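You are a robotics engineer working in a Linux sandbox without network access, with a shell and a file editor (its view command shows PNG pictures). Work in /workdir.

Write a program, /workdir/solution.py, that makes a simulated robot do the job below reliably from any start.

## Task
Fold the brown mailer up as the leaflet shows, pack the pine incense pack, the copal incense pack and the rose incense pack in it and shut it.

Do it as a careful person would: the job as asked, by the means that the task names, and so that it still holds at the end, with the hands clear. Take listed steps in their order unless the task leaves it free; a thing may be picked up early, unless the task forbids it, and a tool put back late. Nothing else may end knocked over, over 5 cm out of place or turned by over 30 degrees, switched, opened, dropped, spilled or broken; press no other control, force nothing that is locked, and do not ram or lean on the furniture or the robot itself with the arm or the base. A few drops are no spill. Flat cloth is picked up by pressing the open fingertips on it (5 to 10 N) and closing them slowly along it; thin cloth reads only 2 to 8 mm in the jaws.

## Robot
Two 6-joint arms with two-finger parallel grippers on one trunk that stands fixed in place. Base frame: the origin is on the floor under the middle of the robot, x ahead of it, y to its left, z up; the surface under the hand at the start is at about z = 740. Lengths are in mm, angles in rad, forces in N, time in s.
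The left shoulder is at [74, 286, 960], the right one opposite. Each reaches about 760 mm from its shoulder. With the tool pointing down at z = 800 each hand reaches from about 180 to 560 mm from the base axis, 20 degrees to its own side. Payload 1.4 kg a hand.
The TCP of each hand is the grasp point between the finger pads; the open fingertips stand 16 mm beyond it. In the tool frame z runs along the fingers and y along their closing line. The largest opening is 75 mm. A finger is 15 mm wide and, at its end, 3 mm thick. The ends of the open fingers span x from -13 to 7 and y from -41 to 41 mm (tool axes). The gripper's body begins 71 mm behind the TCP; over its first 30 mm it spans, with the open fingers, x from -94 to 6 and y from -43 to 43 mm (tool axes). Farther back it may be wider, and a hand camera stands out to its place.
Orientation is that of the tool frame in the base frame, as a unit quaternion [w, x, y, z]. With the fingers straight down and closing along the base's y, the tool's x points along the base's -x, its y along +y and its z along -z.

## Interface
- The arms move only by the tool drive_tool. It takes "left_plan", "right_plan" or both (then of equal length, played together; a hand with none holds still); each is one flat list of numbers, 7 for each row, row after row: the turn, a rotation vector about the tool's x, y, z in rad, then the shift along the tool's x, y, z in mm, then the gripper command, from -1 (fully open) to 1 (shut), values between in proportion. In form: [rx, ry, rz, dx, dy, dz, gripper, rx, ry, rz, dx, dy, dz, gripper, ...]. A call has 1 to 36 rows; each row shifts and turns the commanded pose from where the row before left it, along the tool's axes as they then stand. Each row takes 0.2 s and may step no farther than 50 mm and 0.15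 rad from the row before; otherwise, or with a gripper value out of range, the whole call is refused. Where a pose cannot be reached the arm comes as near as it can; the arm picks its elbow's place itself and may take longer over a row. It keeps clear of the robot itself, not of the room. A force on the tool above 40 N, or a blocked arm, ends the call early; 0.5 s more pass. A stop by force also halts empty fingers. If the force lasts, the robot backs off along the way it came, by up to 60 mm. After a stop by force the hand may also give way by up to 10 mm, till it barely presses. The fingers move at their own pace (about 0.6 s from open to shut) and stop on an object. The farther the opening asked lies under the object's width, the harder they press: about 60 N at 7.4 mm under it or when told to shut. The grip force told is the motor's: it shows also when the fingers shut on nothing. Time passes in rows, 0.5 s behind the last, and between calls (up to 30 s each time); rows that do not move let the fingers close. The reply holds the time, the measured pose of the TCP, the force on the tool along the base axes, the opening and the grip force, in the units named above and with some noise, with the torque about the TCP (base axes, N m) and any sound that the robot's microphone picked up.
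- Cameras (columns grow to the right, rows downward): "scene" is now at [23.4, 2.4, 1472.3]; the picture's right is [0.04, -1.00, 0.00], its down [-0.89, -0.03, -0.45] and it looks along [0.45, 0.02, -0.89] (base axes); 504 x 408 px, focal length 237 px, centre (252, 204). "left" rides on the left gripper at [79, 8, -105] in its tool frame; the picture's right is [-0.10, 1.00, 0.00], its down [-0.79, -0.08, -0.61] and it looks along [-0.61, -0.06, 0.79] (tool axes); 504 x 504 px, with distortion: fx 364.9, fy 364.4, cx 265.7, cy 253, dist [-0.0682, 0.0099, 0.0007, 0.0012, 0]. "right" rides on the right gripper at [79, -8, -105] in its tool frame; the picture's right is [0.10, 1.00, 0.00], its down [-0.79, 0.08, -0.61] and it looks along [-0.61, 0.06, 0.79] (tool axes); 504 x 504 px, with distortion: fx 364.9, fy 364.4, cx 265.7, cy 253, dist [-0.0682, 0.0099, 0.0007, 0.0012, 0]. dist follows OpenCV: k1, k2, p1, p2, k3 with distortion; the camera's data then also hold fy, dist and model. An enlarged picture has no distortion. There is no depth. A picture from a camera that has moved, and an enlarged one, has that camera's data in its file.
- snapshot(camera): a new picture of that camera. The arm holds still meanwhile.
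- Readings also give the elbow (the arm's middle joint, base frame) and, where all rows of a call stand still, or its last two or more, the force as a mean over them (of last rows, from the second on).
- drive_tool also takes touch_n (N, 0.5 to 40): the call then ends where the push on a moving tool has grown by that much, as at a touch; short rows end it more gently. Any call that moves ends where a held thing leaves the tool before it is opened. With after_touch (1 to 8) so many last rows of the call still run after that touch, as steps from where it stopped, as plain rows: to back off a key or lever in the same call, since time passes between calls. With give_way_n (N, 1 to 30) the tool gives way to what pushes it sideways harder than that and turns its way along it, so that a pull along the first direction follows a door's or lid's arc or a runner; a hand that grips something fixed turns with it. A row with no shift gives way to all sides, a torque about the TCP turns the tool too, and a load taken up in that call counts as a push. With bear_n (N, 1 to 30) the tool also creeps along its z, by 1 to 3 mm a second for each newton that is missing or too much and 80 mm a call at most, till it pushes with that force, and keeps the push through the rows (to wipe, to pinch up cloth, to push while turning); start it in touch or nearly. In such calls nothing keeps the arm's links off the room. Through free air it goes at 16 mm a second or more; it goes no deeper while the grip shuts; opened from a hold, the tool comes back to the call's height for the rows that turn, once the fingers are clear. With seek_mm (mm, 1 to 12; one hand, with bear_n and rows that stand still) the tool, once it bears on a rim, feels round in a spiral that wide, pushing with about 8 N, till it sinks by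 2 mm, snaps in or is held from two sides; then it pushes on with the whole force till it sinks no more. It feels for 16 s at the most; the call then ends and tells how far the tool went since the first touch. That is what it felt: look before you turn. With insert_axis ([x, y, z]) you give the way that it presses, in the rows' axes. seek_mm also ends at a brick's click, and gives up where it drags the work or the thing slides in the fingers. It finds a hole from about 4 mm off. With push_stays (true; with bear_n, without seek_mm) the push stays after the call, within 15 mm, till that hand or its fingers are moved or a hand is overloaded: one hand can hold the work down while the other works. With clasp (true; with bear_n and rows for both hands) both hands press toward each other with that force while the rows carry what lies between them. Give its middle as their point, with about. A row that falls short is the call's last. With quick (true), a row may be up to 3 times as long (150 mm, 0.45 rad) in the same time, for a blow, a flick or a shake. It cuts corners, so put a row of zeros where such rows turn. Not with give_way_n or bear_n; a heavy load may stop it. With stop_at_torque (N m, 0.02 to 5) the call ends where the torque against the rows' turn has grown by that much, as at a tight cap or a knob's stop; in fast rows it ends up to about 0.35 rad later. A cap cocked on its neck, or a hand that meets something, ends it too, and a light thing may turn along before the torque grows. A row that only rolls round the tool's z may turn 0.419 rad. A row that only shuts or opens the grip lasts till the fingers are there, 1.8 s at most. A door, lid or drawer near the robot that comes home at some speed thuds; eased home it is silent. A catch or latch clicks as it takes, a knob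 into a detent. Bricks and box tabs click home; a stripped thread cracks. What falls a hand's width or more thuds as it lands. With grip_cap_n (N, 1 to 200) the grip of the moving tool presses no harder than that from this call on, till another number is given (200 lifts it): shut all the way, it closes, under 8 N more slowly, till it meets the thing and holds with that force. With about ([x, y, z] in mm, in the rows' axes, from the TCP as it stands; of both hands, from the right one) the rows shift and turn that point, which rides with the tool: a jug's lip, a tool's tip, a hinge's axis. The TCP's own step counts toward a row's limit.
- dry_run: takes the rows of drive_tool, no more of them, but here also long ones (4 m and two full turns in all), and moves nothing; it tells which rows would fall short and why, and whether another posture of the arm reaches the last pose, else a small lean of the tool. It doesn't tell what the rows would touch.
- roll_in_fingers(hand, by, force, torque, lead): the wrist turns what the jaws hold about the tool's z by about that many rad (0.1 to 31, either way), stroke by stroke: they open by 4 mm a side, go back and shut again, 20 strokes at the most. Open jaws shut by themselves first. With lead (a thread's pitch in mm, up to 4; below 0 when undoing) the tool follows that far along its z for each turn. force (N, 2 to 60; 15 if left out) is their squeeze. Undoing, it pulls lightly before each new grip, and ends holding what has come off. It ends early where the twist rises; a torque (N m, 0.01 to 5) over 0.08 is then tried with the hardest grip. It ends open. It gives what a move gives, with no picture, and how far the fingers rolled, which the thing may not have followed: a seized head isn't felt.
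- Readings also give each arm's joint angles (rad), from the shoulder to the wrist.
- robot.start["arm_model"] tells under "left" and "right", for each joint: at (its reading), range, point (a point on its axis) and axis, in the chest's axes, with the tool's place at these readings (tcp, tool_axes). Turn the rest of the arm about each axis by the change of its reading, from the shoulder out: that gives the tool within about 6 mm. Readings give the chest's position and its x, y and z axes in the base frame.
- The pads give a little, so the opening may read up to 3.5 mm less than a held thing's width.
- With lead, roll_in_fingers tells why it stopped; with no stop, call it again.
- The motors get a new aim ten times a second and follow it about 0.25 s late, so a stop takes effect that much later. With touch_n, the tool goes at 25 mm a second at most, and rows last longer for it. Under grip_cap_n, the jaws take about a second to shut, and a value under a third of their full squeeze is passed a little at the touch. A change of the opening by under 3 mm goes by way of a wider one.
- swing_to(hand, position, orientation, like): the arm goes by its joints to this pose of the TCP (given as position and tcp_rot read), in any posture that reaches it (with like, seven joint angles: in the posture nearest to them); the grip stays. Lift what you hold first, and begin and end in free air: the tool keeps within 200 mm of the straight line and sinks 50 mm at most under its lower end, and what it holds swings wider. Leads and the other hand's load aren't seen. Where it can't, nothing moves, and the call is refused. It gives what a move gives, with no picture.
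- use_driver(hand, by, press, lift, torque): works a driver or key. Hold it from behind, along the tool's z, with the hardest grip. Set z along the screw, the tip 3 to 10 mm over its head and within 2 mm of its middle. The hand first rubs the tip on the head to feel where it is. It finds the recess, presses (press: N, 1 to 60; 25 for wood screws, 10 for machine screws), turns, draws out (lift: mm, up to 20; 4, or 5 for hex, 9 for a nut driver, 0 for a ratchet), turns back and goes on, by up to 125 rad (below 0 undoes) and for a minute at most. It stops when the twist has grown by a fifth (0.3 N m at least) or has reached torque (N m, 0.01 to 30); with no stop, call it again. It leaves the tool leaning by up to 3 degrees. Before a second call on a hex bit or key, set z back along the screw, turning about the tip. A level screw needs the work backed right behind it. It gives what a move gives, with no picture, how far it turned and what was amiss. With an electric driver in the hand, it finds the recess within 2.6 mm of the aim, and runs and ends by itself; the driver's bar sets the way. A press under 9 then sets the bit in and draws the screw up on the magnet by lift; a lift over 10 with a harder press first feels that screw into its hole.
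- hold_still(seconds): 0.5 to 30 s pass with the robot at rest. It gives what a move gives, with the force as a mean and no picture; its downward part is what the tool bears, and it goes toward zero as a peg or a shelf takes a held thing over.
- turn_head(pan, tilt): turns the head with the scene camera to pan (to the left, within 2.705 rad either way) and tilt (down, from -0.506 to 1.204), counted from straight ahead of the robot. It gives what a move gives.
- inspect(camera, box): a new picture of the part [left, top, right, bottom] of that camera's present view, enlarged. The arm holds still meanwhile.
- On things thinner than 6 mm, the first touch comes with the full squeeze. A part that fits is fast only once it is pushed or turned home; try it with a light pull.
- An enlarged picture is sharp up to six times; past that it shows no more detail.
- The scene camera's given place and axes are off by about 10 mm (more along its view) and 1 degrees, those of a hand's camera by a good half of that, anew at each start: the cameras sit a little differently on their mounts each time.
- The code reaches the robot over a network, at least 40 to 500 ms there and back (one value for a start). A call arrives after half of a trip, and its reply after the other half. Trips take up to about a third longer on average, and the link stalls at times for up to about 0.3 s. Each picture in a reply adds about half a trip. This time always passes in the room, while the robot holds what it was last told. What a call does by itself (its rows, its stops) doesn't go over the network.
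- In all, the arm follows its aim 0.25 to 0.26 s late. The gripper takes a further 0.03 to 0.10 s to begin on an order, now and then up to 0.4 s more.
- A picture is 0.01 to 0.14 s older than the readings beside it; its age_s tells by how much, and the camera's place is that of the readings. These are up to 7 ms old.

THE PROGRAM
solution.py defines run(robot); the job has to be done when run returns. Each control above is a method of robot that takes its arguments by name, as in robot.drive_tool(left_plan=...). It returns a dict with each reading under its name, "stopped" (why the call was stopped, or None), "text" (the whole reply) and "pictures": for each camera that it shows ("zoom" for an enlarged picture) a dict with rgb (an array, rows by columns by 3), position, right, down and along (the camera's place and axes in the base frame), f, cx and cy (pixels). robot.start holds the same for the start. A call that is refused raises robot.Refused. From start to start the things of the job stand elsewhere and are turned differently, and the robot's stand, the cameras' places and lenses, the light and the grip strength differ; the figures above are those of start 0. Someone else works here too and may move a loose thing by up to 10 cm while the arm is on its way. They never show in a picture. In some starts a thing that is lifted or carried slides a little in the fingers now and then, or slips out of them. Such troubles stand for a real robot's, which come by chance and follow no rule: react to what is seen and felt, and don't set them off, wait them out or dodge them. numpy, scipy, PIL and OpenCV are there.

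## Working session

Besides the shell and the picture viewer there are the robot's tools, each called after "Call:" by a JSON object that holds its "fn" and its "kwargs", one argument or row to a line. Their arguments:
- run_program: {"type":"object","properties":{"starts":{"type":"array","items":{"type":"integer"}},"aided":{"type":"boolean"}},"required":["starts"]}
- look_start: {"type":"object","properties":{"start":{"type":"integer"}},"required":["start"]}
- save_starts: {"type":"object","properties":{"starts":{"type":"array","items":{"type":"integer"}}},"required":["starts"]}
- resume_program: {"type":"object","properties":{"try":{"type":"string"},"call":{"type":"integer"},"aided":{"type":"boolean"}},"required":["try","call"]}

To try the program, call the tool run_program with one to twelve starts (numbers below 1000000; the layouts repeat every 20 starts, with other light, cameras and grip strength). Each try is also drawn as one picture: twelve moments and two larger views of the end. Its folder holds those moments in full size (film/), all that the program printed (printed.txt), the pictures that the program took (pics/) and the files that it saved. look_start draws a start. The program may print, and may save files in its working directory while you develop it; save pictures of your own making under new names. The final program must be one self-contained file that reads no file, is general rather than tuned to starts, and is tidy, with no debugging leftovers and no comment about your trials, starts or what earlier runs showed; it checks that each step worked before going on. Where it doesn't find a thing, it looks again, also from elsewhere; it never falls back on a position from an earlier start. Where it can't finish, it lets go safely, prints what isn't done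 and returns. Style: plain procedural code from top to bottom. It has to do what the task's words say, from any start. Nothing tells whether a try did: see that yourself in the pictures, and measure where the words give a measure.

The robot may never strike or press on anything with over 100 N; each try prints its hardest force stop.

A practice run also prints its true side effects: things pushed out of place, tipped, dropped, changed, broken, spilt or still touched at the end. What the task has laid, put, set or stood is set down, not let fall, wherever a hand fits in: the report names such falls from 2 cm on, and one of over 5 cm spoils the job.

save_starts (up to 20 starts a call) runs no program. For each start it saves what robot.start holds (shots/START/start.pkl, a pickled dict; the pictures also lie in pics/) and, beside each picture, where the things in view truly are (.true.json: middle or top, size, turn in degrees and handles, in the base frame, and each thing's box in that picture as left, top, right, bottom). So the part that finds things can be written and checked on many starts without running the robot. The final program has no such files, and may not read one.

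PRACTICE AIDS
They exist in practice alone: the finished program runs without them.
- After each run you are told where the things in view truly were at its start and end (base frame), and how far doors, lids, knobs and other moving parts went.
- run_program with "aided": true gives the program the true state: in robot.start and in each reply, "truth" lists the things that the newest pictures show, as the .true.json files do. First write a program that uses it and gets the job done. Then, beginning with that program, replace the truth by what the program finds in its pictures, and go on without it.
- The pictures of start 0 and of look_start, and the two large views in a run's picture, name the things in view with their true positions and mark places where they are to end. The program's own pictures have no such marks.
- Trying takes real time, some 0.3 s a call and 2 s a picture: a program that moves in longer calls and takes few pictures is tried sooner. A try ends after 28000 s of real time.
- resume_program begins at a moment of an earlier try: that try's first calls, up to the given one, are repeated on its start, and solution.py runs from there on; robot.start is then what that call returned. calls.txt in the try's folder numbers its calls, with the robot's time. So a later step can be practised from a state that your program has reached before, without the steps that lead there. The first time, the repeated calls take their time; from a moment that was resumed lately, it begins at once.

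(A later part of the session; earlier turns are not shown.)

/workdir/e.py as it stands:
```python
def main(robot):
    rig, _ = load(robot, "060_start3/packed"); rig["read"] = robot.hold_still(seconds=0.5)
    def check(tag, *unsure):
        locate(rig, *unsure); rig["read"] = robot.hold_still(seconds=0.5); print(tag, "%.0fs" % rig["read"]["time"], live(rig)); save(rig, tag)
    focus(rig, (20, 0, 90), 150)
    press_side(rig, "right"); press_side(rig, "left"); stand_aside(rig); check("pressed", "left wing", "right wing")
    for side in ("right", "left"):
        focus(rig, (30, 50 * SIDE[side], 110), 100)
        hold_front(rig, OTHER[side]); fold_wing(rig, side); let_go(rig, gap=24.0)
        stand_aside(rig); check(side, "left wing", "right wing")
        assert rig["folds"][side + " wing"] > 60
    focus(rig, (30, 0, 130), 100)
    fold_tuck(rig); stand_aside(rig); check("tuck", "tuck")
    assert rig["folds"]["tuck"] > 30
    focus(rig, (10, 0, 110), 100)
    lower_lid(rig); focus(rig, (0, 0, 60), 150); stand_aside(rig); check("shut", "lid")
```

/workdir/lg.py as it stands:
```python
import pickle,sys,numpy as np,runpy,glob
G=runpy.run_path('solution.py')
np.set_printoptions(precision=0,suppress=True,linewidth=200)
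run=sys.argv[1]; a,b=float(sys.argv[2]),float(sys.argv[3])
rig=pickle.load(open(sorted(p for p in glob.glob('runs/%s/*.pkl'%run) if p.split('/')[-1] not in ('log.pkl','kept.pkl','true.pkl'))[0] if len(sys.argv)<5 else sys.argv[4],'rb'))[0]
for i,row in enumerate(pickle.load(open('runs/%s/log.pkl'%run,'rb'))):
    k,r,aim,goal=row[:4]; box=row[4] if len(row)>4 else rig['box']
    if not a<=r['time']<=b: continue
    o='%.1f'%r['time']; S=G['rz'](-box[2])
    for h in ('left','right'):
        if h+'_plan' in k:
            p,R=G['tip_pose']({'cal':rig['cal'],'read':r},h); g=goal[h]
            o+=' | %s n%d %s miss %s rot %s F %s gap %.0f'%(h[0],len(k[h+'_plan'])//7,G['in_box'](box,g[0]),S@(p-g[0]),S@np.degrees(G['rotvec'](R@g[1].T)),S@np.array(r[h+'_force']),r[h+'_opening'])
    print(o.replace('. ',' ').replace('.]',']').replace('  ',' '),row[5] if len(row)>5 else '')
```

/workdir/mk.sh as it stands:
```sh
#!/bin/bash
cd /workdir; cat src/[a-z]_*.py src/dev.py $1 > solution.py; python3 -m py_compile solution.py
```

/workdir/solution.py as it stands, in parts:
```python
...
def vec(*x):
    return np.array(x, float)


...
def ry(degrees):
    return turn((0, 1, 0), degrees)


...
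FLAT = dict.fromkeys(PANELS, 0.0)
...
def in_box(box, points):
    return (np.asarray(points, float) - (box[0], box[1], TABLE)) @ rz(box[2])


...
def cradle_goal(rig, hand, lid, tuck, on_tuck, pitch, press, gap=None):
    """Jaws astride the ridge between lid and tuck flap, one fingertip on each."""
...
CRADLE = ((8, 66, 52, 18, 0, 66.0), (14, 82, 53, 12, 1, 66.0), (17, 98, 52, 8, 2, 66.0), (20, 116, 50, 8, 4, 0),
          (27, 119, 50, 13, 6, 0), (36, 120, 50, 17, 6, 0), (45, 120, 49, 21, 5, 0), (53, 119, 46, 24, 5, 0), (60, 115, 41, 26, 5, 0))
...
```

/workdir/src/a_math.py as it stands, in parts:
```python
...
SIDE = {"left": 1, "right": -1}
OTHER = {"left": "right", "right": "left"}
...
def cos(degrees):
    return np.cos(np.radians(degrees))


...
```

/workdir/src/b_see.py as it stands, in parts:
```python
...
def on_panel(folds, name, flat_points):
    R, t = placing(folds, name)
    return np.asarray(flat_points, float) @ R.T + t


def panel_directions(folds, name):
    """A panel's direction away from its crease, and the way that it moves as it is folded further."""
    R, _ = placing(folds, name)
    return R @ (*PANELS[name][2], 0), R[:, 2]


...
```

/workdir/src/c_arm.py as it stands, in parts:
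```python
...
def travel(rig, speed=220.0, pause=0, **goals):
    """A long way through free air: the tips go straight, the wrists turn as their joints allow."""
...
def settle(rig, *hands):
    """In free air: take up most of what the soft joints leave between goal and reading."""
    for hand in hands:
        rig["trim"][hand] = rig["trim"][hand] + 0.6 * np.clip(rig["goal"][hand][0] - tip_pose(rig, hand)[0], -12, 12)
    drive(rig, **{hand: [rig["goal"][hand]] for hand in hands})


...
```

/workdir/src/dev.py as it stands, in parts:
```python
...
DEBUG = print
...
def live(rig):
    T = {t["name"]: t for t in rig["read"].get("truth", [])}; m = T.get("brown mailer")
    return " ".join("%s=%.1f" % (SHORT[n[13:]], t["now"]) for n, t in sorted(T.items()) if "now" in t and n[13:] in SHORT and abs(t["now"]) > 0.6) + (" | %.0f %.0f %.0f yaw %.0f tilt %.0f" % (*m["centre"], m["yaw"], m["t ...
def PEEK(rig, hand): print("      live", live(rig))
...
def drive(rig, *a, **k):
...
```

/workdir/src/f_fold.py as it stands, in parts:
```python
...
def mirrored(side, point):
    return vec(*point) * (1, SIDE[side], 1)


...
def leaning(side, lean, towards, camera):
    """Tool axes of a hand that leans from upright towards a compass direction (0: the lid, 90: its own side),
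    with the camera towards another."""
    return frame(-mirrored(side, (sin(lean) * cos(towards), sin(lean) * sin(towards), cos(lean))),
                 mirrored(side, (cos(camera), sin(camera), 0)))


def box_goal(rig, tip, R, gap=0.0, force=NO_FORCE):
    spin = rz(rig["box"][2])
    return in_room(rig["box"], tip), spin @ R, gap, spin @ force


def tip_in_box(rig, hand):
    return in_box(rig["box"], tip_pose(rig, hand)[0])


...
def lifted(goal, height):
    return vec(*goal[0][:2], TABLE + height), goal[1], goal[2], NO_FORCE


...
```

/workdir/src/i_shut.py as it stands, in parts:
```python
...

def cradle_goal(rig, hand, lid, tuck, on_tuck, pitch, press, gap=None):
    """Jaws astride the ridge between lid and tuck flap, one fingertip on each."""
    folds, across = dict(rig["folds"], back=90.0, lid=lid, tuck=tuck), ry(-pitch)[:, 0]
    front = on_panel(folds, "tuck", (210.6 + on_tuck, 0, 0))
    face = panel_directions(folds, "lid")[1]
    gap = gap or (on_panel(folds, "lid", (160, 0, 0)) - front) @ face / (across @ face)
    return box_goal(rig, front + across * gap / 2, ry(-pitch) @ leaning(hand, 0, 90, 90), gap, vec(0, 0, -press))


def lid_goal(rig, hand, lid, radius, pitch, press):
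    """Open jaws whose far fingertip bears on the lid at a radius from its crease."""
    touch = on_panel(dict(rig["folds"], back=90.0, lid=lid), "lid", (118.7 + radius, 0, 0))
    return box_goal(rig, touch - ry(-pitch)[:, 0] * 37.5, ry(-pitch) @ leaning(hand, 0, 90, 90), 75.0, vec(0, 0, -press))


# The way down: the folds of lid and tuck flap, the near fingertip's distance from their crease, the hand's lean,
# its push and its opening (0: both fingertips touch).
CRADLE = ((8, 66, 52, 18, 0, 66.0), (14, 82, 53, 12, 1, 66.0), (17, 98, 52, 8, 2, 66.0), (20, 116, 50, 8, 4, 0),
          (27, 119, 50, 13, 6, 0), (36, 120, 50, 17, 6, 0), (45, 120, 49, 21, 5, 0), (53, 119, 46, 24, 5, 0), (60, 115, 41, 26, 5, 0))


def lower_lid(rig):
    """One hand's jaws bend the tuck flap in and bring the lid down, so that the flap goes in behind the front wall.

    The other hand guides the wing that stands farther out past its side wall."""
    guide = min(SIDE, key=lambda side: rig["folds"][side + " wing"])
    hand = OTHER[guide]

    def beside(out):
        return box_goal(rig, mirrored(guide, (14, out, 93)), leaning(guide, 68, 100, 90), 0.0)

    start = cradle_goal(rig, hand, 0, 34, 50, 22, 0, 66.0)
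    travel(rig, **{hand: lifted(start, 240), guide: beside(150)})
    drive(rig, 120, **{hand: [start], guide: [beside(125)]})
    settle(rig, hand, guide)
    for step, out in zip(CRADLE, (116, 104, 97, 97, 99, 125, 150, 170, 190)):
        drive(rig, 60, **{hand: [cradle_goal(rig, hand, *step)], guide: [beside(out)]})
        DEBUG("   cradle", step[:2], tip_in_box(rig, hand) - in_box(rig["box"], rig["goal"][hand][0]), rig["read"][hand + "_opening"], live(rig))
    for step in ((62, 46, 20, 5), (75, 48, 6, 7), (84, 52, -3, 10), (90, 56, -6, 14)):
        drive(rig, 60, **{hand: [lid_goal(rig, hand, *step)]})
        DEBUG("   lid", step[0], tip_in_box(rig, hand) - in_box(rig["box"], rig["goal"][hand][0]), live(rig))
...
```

Call:
{"fn": "resume_program", "kwargs": {
  "try": "060_start3",
  "call": 302,
  "aided": true
}}

```text
start 3: the program ran to its end; ended at 630 s after 87 calls; force stops 0; side effects: none; picture: runs/065_start3/film.png
truly, at the start (base frame, mm): brown mailer middle [362.0, -10.0, 741.0], turned -93.0 degrees; pine incense pack middle [450.0, 313.0, 748.0], turned -72.0 degrees; brown mailer inside top [366.0, -10.0, 743.0], turned -93.0 degrees; copal incense pack middle [530.0, -226.0, 748.0], turned -79.0 degrees; rose incense pack middle [392.0, -311.0, 748.0], turned -89.0 degrees; brown mailer right inner wall middle [352.0, -236.0, 741.0], turned to -0.0 degrees (shut 90.0, open 0.0); brown mailer right wall top middle [353.0, -198.0, 741.0], turned to -0.0 degrees (shut 90.0, open 0.0); brown mailer right outer wall middle [355.0, -159.0, 741.0], turned to -0.0 degrees (shut 90.0, open 0.0); brown mailer right back ear middle [437.0, -145.0, 741.0], turned to 0.0 degrees (shut 90.0, open 0.0); brown mailer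 right front ear middle [275.0, -137.0, 741.0], turned to -0.0 degrees (shut 90.0, open 0.0); brown mailer right lid wing middle [519.0, -145.0, 741.0], turned to 0.0 degrees (shut 90.0, open 0.0); mould wall middle [377.0, -455.0, 763.0], turned -90.0 degrees; blue t-shirt middle [489.0, 640.0, 742.0], its own corners (two of the hem, then the upper outer ends) [[229.0, 822.0, 742.0], [229.0, 458.0, 743.0], [616.0, 365.0, 743.0], [616.0, 915.0, 743.0]], the middle of its top edge [713.0, 640.0, 742.0], 100% lying open; mould wall middle [346.0, -455.0, 763.0], turned -90.0 degrees; mould wall middle [408.0, -455.0, 763.0], turned -90.0 degrees; mould wall middle [315.0, -455.0, 763.0], turned -90.0 degrees
truly, at the end (base frame, mm): brown mailer middle [321.0, 0.0, 741.0], turned -95.0 degrees; pine incense pack middle [315.0, 0.0, 783.0], turned 175.0 degrees; brown mailer inside top [324.0, -1.0, 743.0], turned -95.0 degrees; copal incense pack middle [324.0, 4.0, 767.0], turned 175.0 degrees; rose incense pack middle [322.0, 3.0, 751.0], turned 175.0 degrees; mould wall middle [315.0, -455.0, 763.0], turned -90.0 degrees; mould wall middle [346.0, -455.0, 763.0], turned -90.0 degrees; mould wall middle [377.0, -455.0, 763.0], turned -90.0 degrees; mould wall middle [408.0, -455.0, 763.0], turned -90.0 degrees; rammer middle [446.0, -455.0, 771.0], turned -90.0 degrees; parts rack middle [420.0, -455.0, 749.0], turned -90.0 degrees; rammer middle [486.0, -455.0, 771.0], turned -90.0 degrees; brown mailer right lid wing middle [327.0, -103.0, 850.0], turned to 89.8 degrees (shut 90.0, open 0.0); brown mailer left lid wing middle [346.0, 100.0, 850.0], turned to 89.9 degrees (shut 90.0, open 0.0); brown mailer left wall top middle [331.0, 109.0, 813.0], turned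 to 86.8 degrees (shut 90.0, open 0.0); brown mailer right wall top middle [310.0, -110.0, 813.0], turned to 83.0 degrees (shut 90.0, open 0.0)
truly, parts that move: brown mailer right inner wall turns from 90 (shut) to 0 (open) degrees: -0 at the start, -0 to 102.5 on the way, 96.3 at the end; brown mailer right wall top turns from 90 (shut) to 0 (open) degrees: -0 at the start, -0 to 86.4 on the way, 83 at the end; brown mailer right outer wall turns from 90 (shut) to 0 (open) degrees: -0 at the start, -0 to 90 on the way, 89.6 at the end; brown mailer right back ear turns from 90 (shut) to 0 (open) degrees: 0 at the start, 0 to 0 on the way, 0 at the end; brown mailer right front ear turns from 90 (shut) to 0 (open) degrees: -0 at the start, -0 to 89.5 on the way, 89.4 at the end; brown mailer right lid wing turns from 90 (shut) to 0 (open) degrees: 0 at the start, 0 to 172 on the way, 89.8 at the end; brown mailer left lid wing turns from 90 (shut) to 0 (open) degrees: -8.3 at the start, -8.3 to 172 on the way, 89.9 at the end; brown mailer left wall top turns from 90 (shut) to 0 (open) degrees: 80.7 at the start, 80.7 to 90 on the way, 86.8 at the end
 [-7.7  1.6 -6. ] {'tuck': 53, 'back': 89, 'lid': -3} missed 0.000
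tuck 596s Lw=87.7 Lt=88.7 Rw=89.9 Rt=85.0 | 367 -3 741 yaw -96 tilt 0
focus | Lw=87.7 Lt=88.7 Rw=89.9 Rt=85.0 | 367 -3 741 yaw -96 tilt 0
   cradle (8, 66) [ 8.2 -0.3  7.6] 65.6 B=86.8 F=87.3 Lbe=89.4 Lfe=89.4 Li=90.7 Lw=87.7 Lo=89.6 Lt=88.7 LID=9.6 Rw=89.9 TUCK=61.8 | 367 -3 742 yaw -96 tilt 0
   cradle (14, 82) [ 6.4 -0.   9.5] 65.6 B=88.7 F=87.3 Lbe=89.4 Lfe=89.4 Li=91.1 Lw=92.5 Lo=89.6 Lt=88.3 LID=12.8 Rw=89.9 TUCK=76.4 | 367 -3 741 yaw -96 tilt 0
   cradle (17, 98) [ 2.1 -0.8  8.4] 65.6 B=89.9 F=87.3 Lbe=89.4 Lfe=89.4 Li=91.1 Lw=106.2 Lo=89.6 Lt=88.3 LID=15.0 Rw=89.9 TUCK=90.8 | 367 -3 741 yaw -96 tilt 0
   cradle (20, 116) [ 2.9 -0.7  8.7] 48.6 B=90.2 F=87.2 Lbe=89.4 Lfe=89.4 Li=91.3 Lw=106.4 Lo=89.6 Lt=88.1 LID=15.3 Rw=89.8 TUCK=110.8 | 368 -3 741 yaw -96 tilt 0
   cradle (27, 119) [ 0.3 -0.5  5.2] 48.3 B=91.0 F=87.2 Lbe=89.4 Lfe=89.4 Li=91.5 Lw=107.0 Lo=89.6 Lt=87.9 LID=22.6 Rw=89.8 TUCK=114.5 | 368 -3 741 yaw -96 tilt 0
   cradle (36, 120) [-1.4 -0.8  4.2] 48.9 B=91.1 F=87.2 Lbe=89.4 Lfe=89.4 Li=91.5 Lw=104.4 Lo=89.6 Lt=87.9 LID=33.1 Rw=89.8 TUCK=114.4 | 368 -3 741 yaw -96 tilt 0
   cradle (45, 120) [1.2 0.2 4.2] 47.2 B=91.1 F=87.2 Lbe=89.4 Lfe=89.4 Li=91.5 Lw=90.0 Lo=89.6 Lt=87.9 LID=39.7 Rw=89.8 TUCK=120.9 | 369 -3 741 yaw -96 tilt 0
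   cradle (53, 119) [ 2.7 -0.4  6.1] 48.3 B=91.1 F=87.1 Lbe=89.4 Lfe=89.4 Li=91.5 Lw=90.0 Lo=89.6 Lt=87.9 LID=43.6 Rw=89.8 TUCK=120.9 | 369 -3 741 yaw -96 tilt 0
   cradle (60, 115) [5.  0.2 5.7] 48.1 B=91.1 F=87.1 Lbe=89.4 Lfe=89.4 Li=91.5 Lw=90.0 Lo=89.6 Lt=87.9 LID=48.3 Rw=89.8 TUCK=120.8 | 369 -3 741 yaw -96 tilt 0
   lid 62 [11.7  0.2  8.3] B=91.1 F=87.1 Lbe=89.4 Lfe=89.4 Li=91.5 Lw=90.0 Lo=89.6 Lt=87.9 LID=40.3 Rw=89.8 TUCK=96.2 | 369 -3 741 yaw -96 tilt 0
   lid 75 [24.   0.5 17.4] B=91.1 F=87.1 Lbe=89.4 Lfe=89.4 Li=91.5 Lw=90.0 Lo=89.6 Lt=87.9 LID=30.4 Rw=89.8 TUCK=97.4 | 369 -3 741 yaw -96 tilt 0
   lid 84 [36.9  1.  13.5] B=91.1 F=87.1 Lbe=89.4 Lfe=89.4 Li=91.6 Lw=90.0 Lo=89.6 Lt=87.8 LID=25.4 Rw=89.8 TUCK=105.3 | 369 -3 741 yaw -96 tilt 0
   lid 90 [46.2  2.5  5.6] B=91.1 F=87.1 Lbe=89.4 Li=91.6 Lw=90.0 Lo=89.6 Lt=87.8 LID=26.2 Rw=89.8 Rt=84.1 TUCK=113.0 | 369 -3 741 yaw -96 tilt 0
focus | B=86.9 F=87.0 Lbe=89.4 Lfe=89.4 Li=92.7 Lw=89.9 Lo=89.6 Lt=86.8 LID=16.4 Rw=89.8 TUCK=67.1 | 321 0 741 yaw -95 tilt 0
   locate [-44.8   2.3   0.5] {'lid': 46, 'back': 68} missed 0.118
shut 630s Lw=89.9 Lt=86.8 Rw=89.8 Rt=83.0 | 321 0 741 yaw -95 tilt 0
```

```bash
cd /workdir && cat > t5.py <<'E'
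exec(open('solution.py').read())
rig={"folds":dict(FLAT),"box":vec(0,0,0)}
for st in list(CRADLE)+[(66,112,37,28,7,0),(72,106,32,28,7,0),(72,102,28,24,7,0),(78,98,22,18,7,0),(84,93,16,12,7,0)]:
    g=cradle_goal(rig,"left",*st); a=ry(-st[3])[:,0]
    c=in_box(rig["box"],g[0]); r=c+a*g[2]/2; f=c-a*g[2]/2
    print(st,"gap %.0f"%g[2],"front",f[[0,2]],"rear",r[[0,2]],"radius %.0f"%np.hypot(r[0]-46,r[2]-72.7), "z axis", g[1][:,2].round(2)*10)
E
python3 t5.py; python3 lg.py 065_start3 604 622 | cut -c1-110; ls runs/065_start3/film
```

```text
(8, 66, 52, 18, 0, 66.0) gap 66 front [-14.9 179.5] rear [ 47.9 199.9] radius 127 z axis [ 3.1  0.  -9.5]
(14, 82, 53, 12, 1, 66.0) gap 66 front [-27.6 157.8] rear [ 37.  171.5] radius 99 z axis [ 2.1  0.  -9.8]
(17, 98, 52, 8, 2, 66.0) gap 66 front [-27.1 140. ] rear [ 38.2 149.2] radius 77 z axis [ 1.4  0.  -9.9]
(20, 116, 50, 8, 4, 0) gap 48 front [-19.7 124.1] rear [ 27.9 130.8] radius 61 z axis [ 1.4  0.  -9.9]
(27, 119, 50, 13, 6, 0) gap 47 front [-23.4 114. ] rear [ 22.7 124.6] radius 57 z axis [ 2.2  0.  -9.7]
(36, 120, 50, 17, 6, 0) gap 48 front [-28.2 102. ] rear [ 17.8 116.1] radius 52 z axis [ 2.9  0.  -9.6]
(45, 120, 49, 21, 5, 0) gap 49 front [-31.6  90.7] rear [ 14.1 108.3] radius 48 z axis [ 3.6  0.  -9.3]
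(53, 119, 46, 24, 5, 0) gap 49 front [-33.8  82.7] rear [ 10.6 102.4] radius 46 z axis [ 4.1  0.  -9.1]
(60, 115, 41, 26, 5, 0) gap 47 front [-37.2  77.9] rear [ 5.4 98.7] radius 48 z axis [ 4.4  0.  -9. ]
(66, 112, 37, 28, 7, 0) gap 46 front [-39.2  73.2] rear [ 1.5 94.8] radius 50 z axis [ 4.7  0.  -8.8]
(72, 106, 32, 28, 7, 0) gap 45 front [-42.5  69.2] rear [-2.4 90.5] radius 52 z axis [ 4.7  0.  -8.8]
(72, 102, 28, 24, 7, 0) gap 44 front [-44.3  73.4] rear [-4.5 91.2] radius 54 z axis [ 4.1  0.  -9.1]
(78, 98, 22, 18, 7, 0) gap 47 front [-45.4  70. ] rear [-0.7 84.5] radius 48 z axis [ 3.1  0.  -9.5]
(84, 93, 16, 12, 7, 0) gap 57 front [-46.2  66.4] rear [ 9.3 78.2] radius 37 z axis [ 2.1  0.  -9.8]
604.0 | l n4 [ 14 116 93] miss [-0 -0 0] rot [0 0 0] F [ 2 1 -1] gap 0 | r n4 [ 17  0 190] miss [ 8 -0 8] rot 
605.4 | l n3 [ 14 104 93] miss [-1 1 -1] rot [0 0 0] F [ 1 2 -0] gap 0 | r n3 [ 5  0 165] miss [ 6 -0 9] rot [
606.6 | l n2 [14 97 93] miss [-2 1 -1] rot [0 0 1] F [ 2 1 -0] gap 0 | r n2 [ 6  0 145] miss [ 2 -1 8] rot [ 0
607.6 | l n2 [14 97 93] miss [-2 1 -1] rot [0 1 0] F [ 1 2 -0] gap 0 | r n2 [ 4 -0 127] miss [ 3 -1 9] rot [ 0
609.1 | l n2 [14 99 93] miss [-3 -0 -3] rot [1 1 1] F [-0 -0 -1] gap 0 | r n2 [ -0  0 119] miss [ 0 -1 5] rot 
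610.8 | l n3 [ 14 125 93] miss [-2 -1 -0] rot [ 1 -0 0] F [-2 -1 1] gap 0 | r n3 [ -5 -0 109] miss [-1 -1 4] r
612.5 | l n3 [ 14 150 93] miss [-3 -2 0] rot [ 1 -0 0] F [-2 -1 2] gap 0 | r n3 [ -9  0 100] miss [1 0 4] rot 
613.5 | l n2 [ 14 170 93] miss [-2 -2 1] rot [ 1 -0 1] F [ 0 -0 -0] gap 0 | r n2 [-12  0 93] miss [ 3 -0 6] ro
615.1 | l n2 [ 14 190 93] miss [-2 -2 4] rot [1 0 2] F [-1 -1 0] gap 0 | r n2 [-16 -0 88] miss [5 0 6] rot [ 0
616.1 | r n2 [-28 -0 83] miss [12 0 8] rot [-0 -3 -0] F [-1 -2 5] gap 75 B=91.1 F=87.1 Lbe=89.4 Lfe=89.4 Li=91
617.3 | r n3 [-36 -0 83] miss [24 1 17] rot [ 0 -7 0] F [1 0 7] gap 75 B=91.1 F=87.1 Lbe=89.4 Lfe=89.4 Li=91.5
618.3 | r n2 [-42 -0 82] miss [37 1 14] rot [-0 -9 0] F [ 1 -3 10] gap 75 B=91.1 F=87.1 Lbe=89.4 Lfe=89.4 Li=9
619.3 | r n2 [-46  0 78] miss [46 2 6] rot [ 0 -11  1] F [ 2 -2 11] gap 75 B=91.1 F=87.1 Lbe=89.4 Li=91.6 Lw=9
621.3 | r n7 [-46  0 170] miss [ 2 -2 -2] rot [-0 0 0] F [-4 -5 -2] gap 75 B=86.9 F=87.0 Lbe=89.4 Lfe=89.4 Li=
00_481s.png
01_481s.png
02_508s.png
03_508s.png
04_536s.png
05_536s.png
06_568s.png
07_568s.png
08_601s.png
09_601s.png
10_630s.png
11_630s.png
```

```bash
cd /workdir && python3 - <<'E'
s=open('src/i_shut.py').read()
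a=s.index('def cradle_goal'); 
s=s[:a]+'''def cradle_goal(rig, hand, lid, tuck, on_tuck, pitch, press, gap=None):
    """Jaws astride the ridge between lid and tuck flap, one fingertip on each."""
    folds, across = dict(rig["folds"], back=90.0, lid=lid, tuck=tuck), ry(-pitch)[:, 0]
    front = on_panel(folds, "tuck", (210.6 + on_tuck, 0, 0))
    face = panel_directions(folds, "lid")[1]
    gap = gap or (on_panel(folds, "lid", (160, 0, 0)) - front) @ face / (across @ face)
    return box_goal(rig, front + across * gap / 2, ry(-pitch) @ leaning(hand, 0, 90, 90), gap, vec(-0.2, 0, -1) * press)


def lid_goal(rig, hand, lid, pitch, press, gap):
    """Open jaws whose far fingertip bears on the middle of the lid."""
    touch = on_panel(dict(rig["folds"], back=90.0, lid=lid), "lid", (169, 0, 0))
    return box_goal(rig, touch - ry(-pitch)[:, 0] * gap / 2, ry(-pitch) @ leaning(hand, 0, 90, 90), gap,
                    vec(-0.7 * cos(lid), 0, -1) * press)


# The way down: the folds of lid and tuck flap, the near fingertip's distance from their crease, the hand's lean,
# its push and its opening (0: both fingertips touch).
CRADLE = ((8, 66, 52, 18, 0, 66.0), (14, 82, 53, 12, 1, 66.0), (17, 98, 52, 8, 2, 66.0), (20, 116, 50, 8, 4, 0),
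          (27, 119, 50, 13, 6, 0), (36, 120, 50, 17, 6, 0), (45, 120, 49, 21, 6, 0), (53, 119, 46, 24, 7, 0),
          (60, 116, 41, 26, 7, 0), (68, 112, 36, 28, 8, 0))


def lower_lid(rig):
    """One hand's jaws bend the tuck flap in and bring the lid down, so that the flap goes in behind the front wall.

    The other hand guides the wing that stands farther out past its side wall."""
    guide = min(SIDE, key=lambda side: rig["folds"][side + " wing"])
    hand = OTHER[guide]

    def beside(out):
        return box_goal(rig, mirrored(guide, (14, out, 93)), leaning(guide, 68, 100, 90), 0.0)

    start = cradle_goal(rig, hand, 0, 34, 50, 22, 0, 66.0)
    travel(rig, **{hand: lifted(start, 240), guide: beside(150)})
    drive(rig, 120, **{hand: [start], guide: [beside(125)]})
    settle(rig, hand, guide)
    for step, out in zip(CRADLE, (116, 104, 97, 97, 99, 125, 150, 170, 190, 190)):
        drive(rig, 60, **{hand: [cradle_goal(rig, hand, *step)], guide: [beside(out)]})
        DEBUG("   cradle", step[:2], tip_in_box(rig, hand) - in_box(rig["box"], rig["goal"][hand][0]), rig["read"][hand + "_opening"], live(rig))
    for step in ((70, 14, 8, 50.0), (76, 4, 8, 75.0), (84, 0, 10, 75.0), (90, 0, 14, 75.0), (90, 0, 24, 75.0), (90, 0, 8, 75.0), (90, 0, 3, 75.0), (88, 0, 0, 75.0)):
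        drive(rig, 60, **{hand: [lid_goal(rig, hand, *step)]})
        DEBUG("   lid", step[0], tip_in_box(rig, hand) - in_box(rig["box"], rig["goal"][hand][0]), live(rig))
    drive(rig, 100, **{hand: [lifted(rig["goal"][hand], 120), lifted(rig["goal"][hand], 220)]}); PEEK(rig, 0)
    rig["folds"].update(lid=88.0, tuck=90.0)
'''
open('src/i_shut.py','w').write(s)
E
./mk.sh e.py
```

```text
(no output)
```

Call:
{"fn": "resume_program", "kwargs": {
  "try": "060_start3",
  "call": 302,
  "aided": true
}}

```text
start 3: the program ran to its end; ended at 636 s after 93 calls; force stops 0; side effects: none; picture: runs/066_start3/film.png
truly, at the start (base frame, mm): brown mailer middle [362.0, -10.0, 741.0], turned -93.0 degrees; pine incense pack middle [450.0, 313.0, 748.0], turned -72.0 degrees; brown mailer inside top [366.0, -10.0, 743.0], turned -93.0 degrees; copal incense pack middle [530.0, -226.0, 748.0], turned -79.0 degrees; rose incense pack middle [392.0, -311.0, 748.0], turned -89.0 degrees; brown mailer right inner wall middle [352.0, -236.0, 741.0], turned to -0.0 degrees (shut 90.0, open 0.0); brown mailer right wall top middle [353.0, -198.0, 741.0], turned to -0.0 degrees (shut 90.0, open 0.0); brown mailer right outer wall middle [355.0, -159.0, 741.0], turned to -0.0 degrees (shut 90.0, open 0.0); brown mailer right back ear middle [437.0, -145.0, 741.0], turned to 0.0 degrees (shut 90.0, open 0.0); brown mailer right front ear middle [275.0, -137.0, 741.0], turned to -0.0 degrees (shut 90.0, open 0.0); brown mailer right lid wing middle [519.0, -145.0, 741.0], turned to 0.0 degrees (shut 90.0, open 0.0); mould wall middle [377.0, -455.0, 763.0], turned -90.0 degrees; blue t-shirt middle [489.0, 640.0, 742.0], its own corners (two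 of the hem, then the upper outer ends) [[229.0, 822.0, 742.0], [229.0, 458.0, 743.0], [616.0, 365.0, 743.0], [616.0, 915.0, 743.0]], the middle of its top edge [713.0, 640.0, 742.0], 100% lying open; mould wall middle [346.0, -455.0, 763.0], turned -90.0 degrees; mould wall middle [408.0, -455.0, 763.0], turned -90.0 degrees; mould wall middle [315.0, -455.0, 763.0], turned -90.0 degrees
truly, at the end (base frame, mm): brown mailer middle [371.0, -4.0, 741.0], turned -95.0 degrees; pine incense pack middle [371.0, -4.0, 783.0], turned 176.0 degrees; copal incense pack middle [378.0, 0.0, 767.0], turned 175.0 degrees; rose incense pack middle [374.0, -1.0, 751.0], turned 175.0 degrees; mould wall middle [315.0, -455.0, 763.0], turned -90.0 degrees; mould wall middle [346.0, -455.0, 763.0], turned -90.0 degrees; mould wall middle [377.0, -455.0, 763.0], turned -90.0 degrees; mould wall middle [408.0, -455.0, 763.0], turned -90.0 degrees; parts rack middle [420.0, -455.0, 749.0], turned -90.0 degrees; rammer middle [446.0, -455.0, 771.0], turned -90.0 degrees; rammer middle [486.0, -455.0, 771.0], turned -90.0 degrees; brown mailer right wall top middle [362.0, -114.0, 813.0], turned to 84.6 degrees (shut 90.0, open 0.0); brown mailer left wall top middle [381.0, 106.0, 813.0], turned to 87.4 degrees (shut 90.0, open 0.0); brown mailer right outer wall middle [361.0, -117.0, 777.0], turned to 89.6 degrees (shut 90.0, open 0.0); brown mailer right front ear middle [330.0, -111.0, 778.0], turned to 89.3 degrees (shut 90.0, open 0.0); brown mailer left front ear middle [349.0, 109.0, 778.0], turned to 89.3 degrees (shut 90.0, open 0.0)
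truly, parts that move: brown mailer right inner wall turns from 90 (shut) to 0 (open) degrees: -0 at the start, -0 to 102.5 on the way, 93.9 at the end; brown mailer right wall top turns from 90 (shut) to 0 (open) degrees: -0 at the start, -0 to 86.7 on the way, 84.6 at the end; brown mailer right outer wall turns from 90 (shut) to 0 (open) degrees: -0 at the start, -0 to 89.9 on the way, 89.6 at the end; brown mailer right back ear turns from 90 (shut) to 0 (open) degrees: 0 at the start, 0 to 0 on the way, 0 at the end; brown mailer right front ear turns from 90 (shut) to 0 (open) degrees: -0 at the start, -0 to 89.4 on the way, 89.3 at the end; brown mailer right lid wing turns from 90 (shut) to 0 (open) degrees: 0 at the start, 0 to 172 on the way, 89.9 at the end; brown mailer left lid wing turns from 90 (shut) to 0 (open) degrees: -8.3 at the start, -8.3 to 172 on the way, 90 at the end; brown mailer left wall top turns from 90 (shut) to 0 (open) degrees: 80.7 at the start, 80.7 to 89.5 on the way, 87.4 at the end
 0.1  3.7] 48.6 B=91.1 F=87.4 Lbe=89.4 Lfe=89.4 Li=91.9 Lw=108.0 Lo=89.6 Lt=87.5 LID=23.4 Rw=89.9 TUCK=114.5 | 371 -4 741 yaw -95 tilt 0
   cradle (36, 120) [-2.7 -0.9  6.7] 48.1 B=91.1 F=87.4 Lbe=89.4 Lfe=89.4 Li=91.9 Lw=108.0 Lo=89.6 Lt=87.5 LID=31.8 Rw=89.9 TUCK=114.5 | 371 -4 741 yaw -95 tilt 0
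   cradle (45, 120) [-2.2 -0.3  2.8] 48.9 B=91.1 F=87.4 Lbe=89.4 Lfe=89.4 Li=92.0 Lw=90.0 Lo=89.6 Lt=87.5 LID=41.8 Rw=89.9 TUCK=118.0 | 371 -4 741 yaw -95 tilt 0
   cradle (53, 119) [-6.8 -1.1 -1.8] 48.9 B=91.1 F=87.4 Lbe=89.4 Lfe=89.4 Li=92.0 Lw=90.0 Lo=89.6 Lt=87.5 LID=56.9 Rw=89.9 TUCK=109.9 | 371 -4 741 yaw -95 tilt 0
   cradle (60, 116) [-7.5 -0.6 -4.9] 47.5 B=91.1 F=87.4 Lbe=89.4 Li=92.0 Lw=90.0 Lo=89.6 Lt=87.5 LID=66.5 Rw=89.9 Rt=84.7 TUCK=105.4 | 370 -4 741 yaw -95 tilt 0
   cradle (68, 112) [-7.2 -0.1 -5.2] 46.2 B=91.1 F=84.9 Lbe=89.4 Li=92.0 Lw=90.0 Lo=89.6 Lt=87.5 LID=73.5 Rw=89.9 Rt=84.7 TUCK=100.9 | 371 -4 741 yaw -95 tilt 0
   lid 70 [ -6.9  -1.1 -11.6] B=91.1 F=81.3 Lbe=89.4 Li=92.0 Lw=90.0 Lo=89.6 Lt=87.4 LID=82.5 Rw=89.9 Rt=84.7 TUCK=94.5 | 371 -4 741 yaw -95 tilt 0
   lid 76 [-0.2 -0.6 -9.1] B=91.0 F=81.3 Lbe=89.4 Lfe=89.3 Li=92.0 Lw=90.0 Lo=89.6 Lt=87.4 LID=83.7 Rw=89.9 TUCK=93.7 | 371 -4 741 yaw -95 tilt 0
   lid 84 [ 1.6 -0.9 -9. ] B=91.0 F=81.3 Lbe=89.4 Li=92.0 Lw=90.0 Lo=89.6 Lt=87.4 LID=91.9 Rw=89.9 Rt=84.6 TUCK=87.5 | 371 -4 741 yaw -95 tilt 0
   lid 90 [ 3.1 -0.6 -4.5] B=91.0 F=81.3 Lbe=89.4 Li=92.0 Lw=90.0 Lo=89.6 Lt=87.4 LID=91.9 Rw=89.9 Rt=84.6 TUCK=87.5 | 371 -4 741 yaw -95 tilt 0
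   lid 90 [ 2.9 -0.8 -6. ] B=90.9 F=81.3 Lbe=89.4 Li=92.0 Lw=90.0 Lo=89.6 Lt=87.4 LID=92.0 Rw=89.9 Rt=84.6 TUCK=87.4 | 371 -4 741 yaw -95 tilt 0
   lid 90 [ 3. -0. -4.] B=90.9 F=81.3 Lbe=89.4 Li=92.0 Lw=90.0 Lo=89.6 Lt=87.4 LID=92.0 Rw=89.9 Rt=84.6 TUCK=87.4 | 371 -4 741 yaw -95 tilt 0
   lid 90 [ 3.7 -1.  -3. ] B=90.9 F=81.3 Lbe=89.4 Li=92.0 Lw=90.0 Lo=89.6 Lt=87.4 LID=92.0 Rw=89.9 Rt=84.6 TUCK=87.4 | 371 -4 741 yaw -95 tilt 0
   lid 88 [ 0.5 -1.4 -3.4] B=90.9 F=81.3 Lbe=89.4 Lfe=89.3 Li=92.0 Lw=90.0 Lo=89.6 Lt=87.4 LID=92.0 Rt=84.6 TUCK=87.4 | 371 -4 741 yaw -95 tilt 0
      live B=90.9 F=81.3 Lbe=89.4 Lfe=89.3 Li=92.0 Lw=90.0 Lo=89.6 Lt=87.4 LID=92.0 Rt=84.6 TUCK=87.4 | 371 -4 741 yaw -95 tilt 0
focus | B=90.9 F=81.3 Lbe=89.4 Lfe=89.3 Li=92.0 Lw=90.0 Lo=89.6 Lt=87.4 LID=92.0 Rt=84.6 TUCK=87.4 | 371 -4 741 yaw -95 tilt 0
   locate [ 0.2 -0.6 -0.2] {'lid': 68, 'back': 89} missed 0.000
shut 636s Lt=87.4 Rfe=89.3 Ro=89.6 Rt=84.6 | 371 -4 741 yaw -95 tilt 0
```

```bash
cd /workdir; ls runs/066_start3/pics | tail -3
```

```text
450_zoom.png
454_zoom.json
454_zoom.png
```

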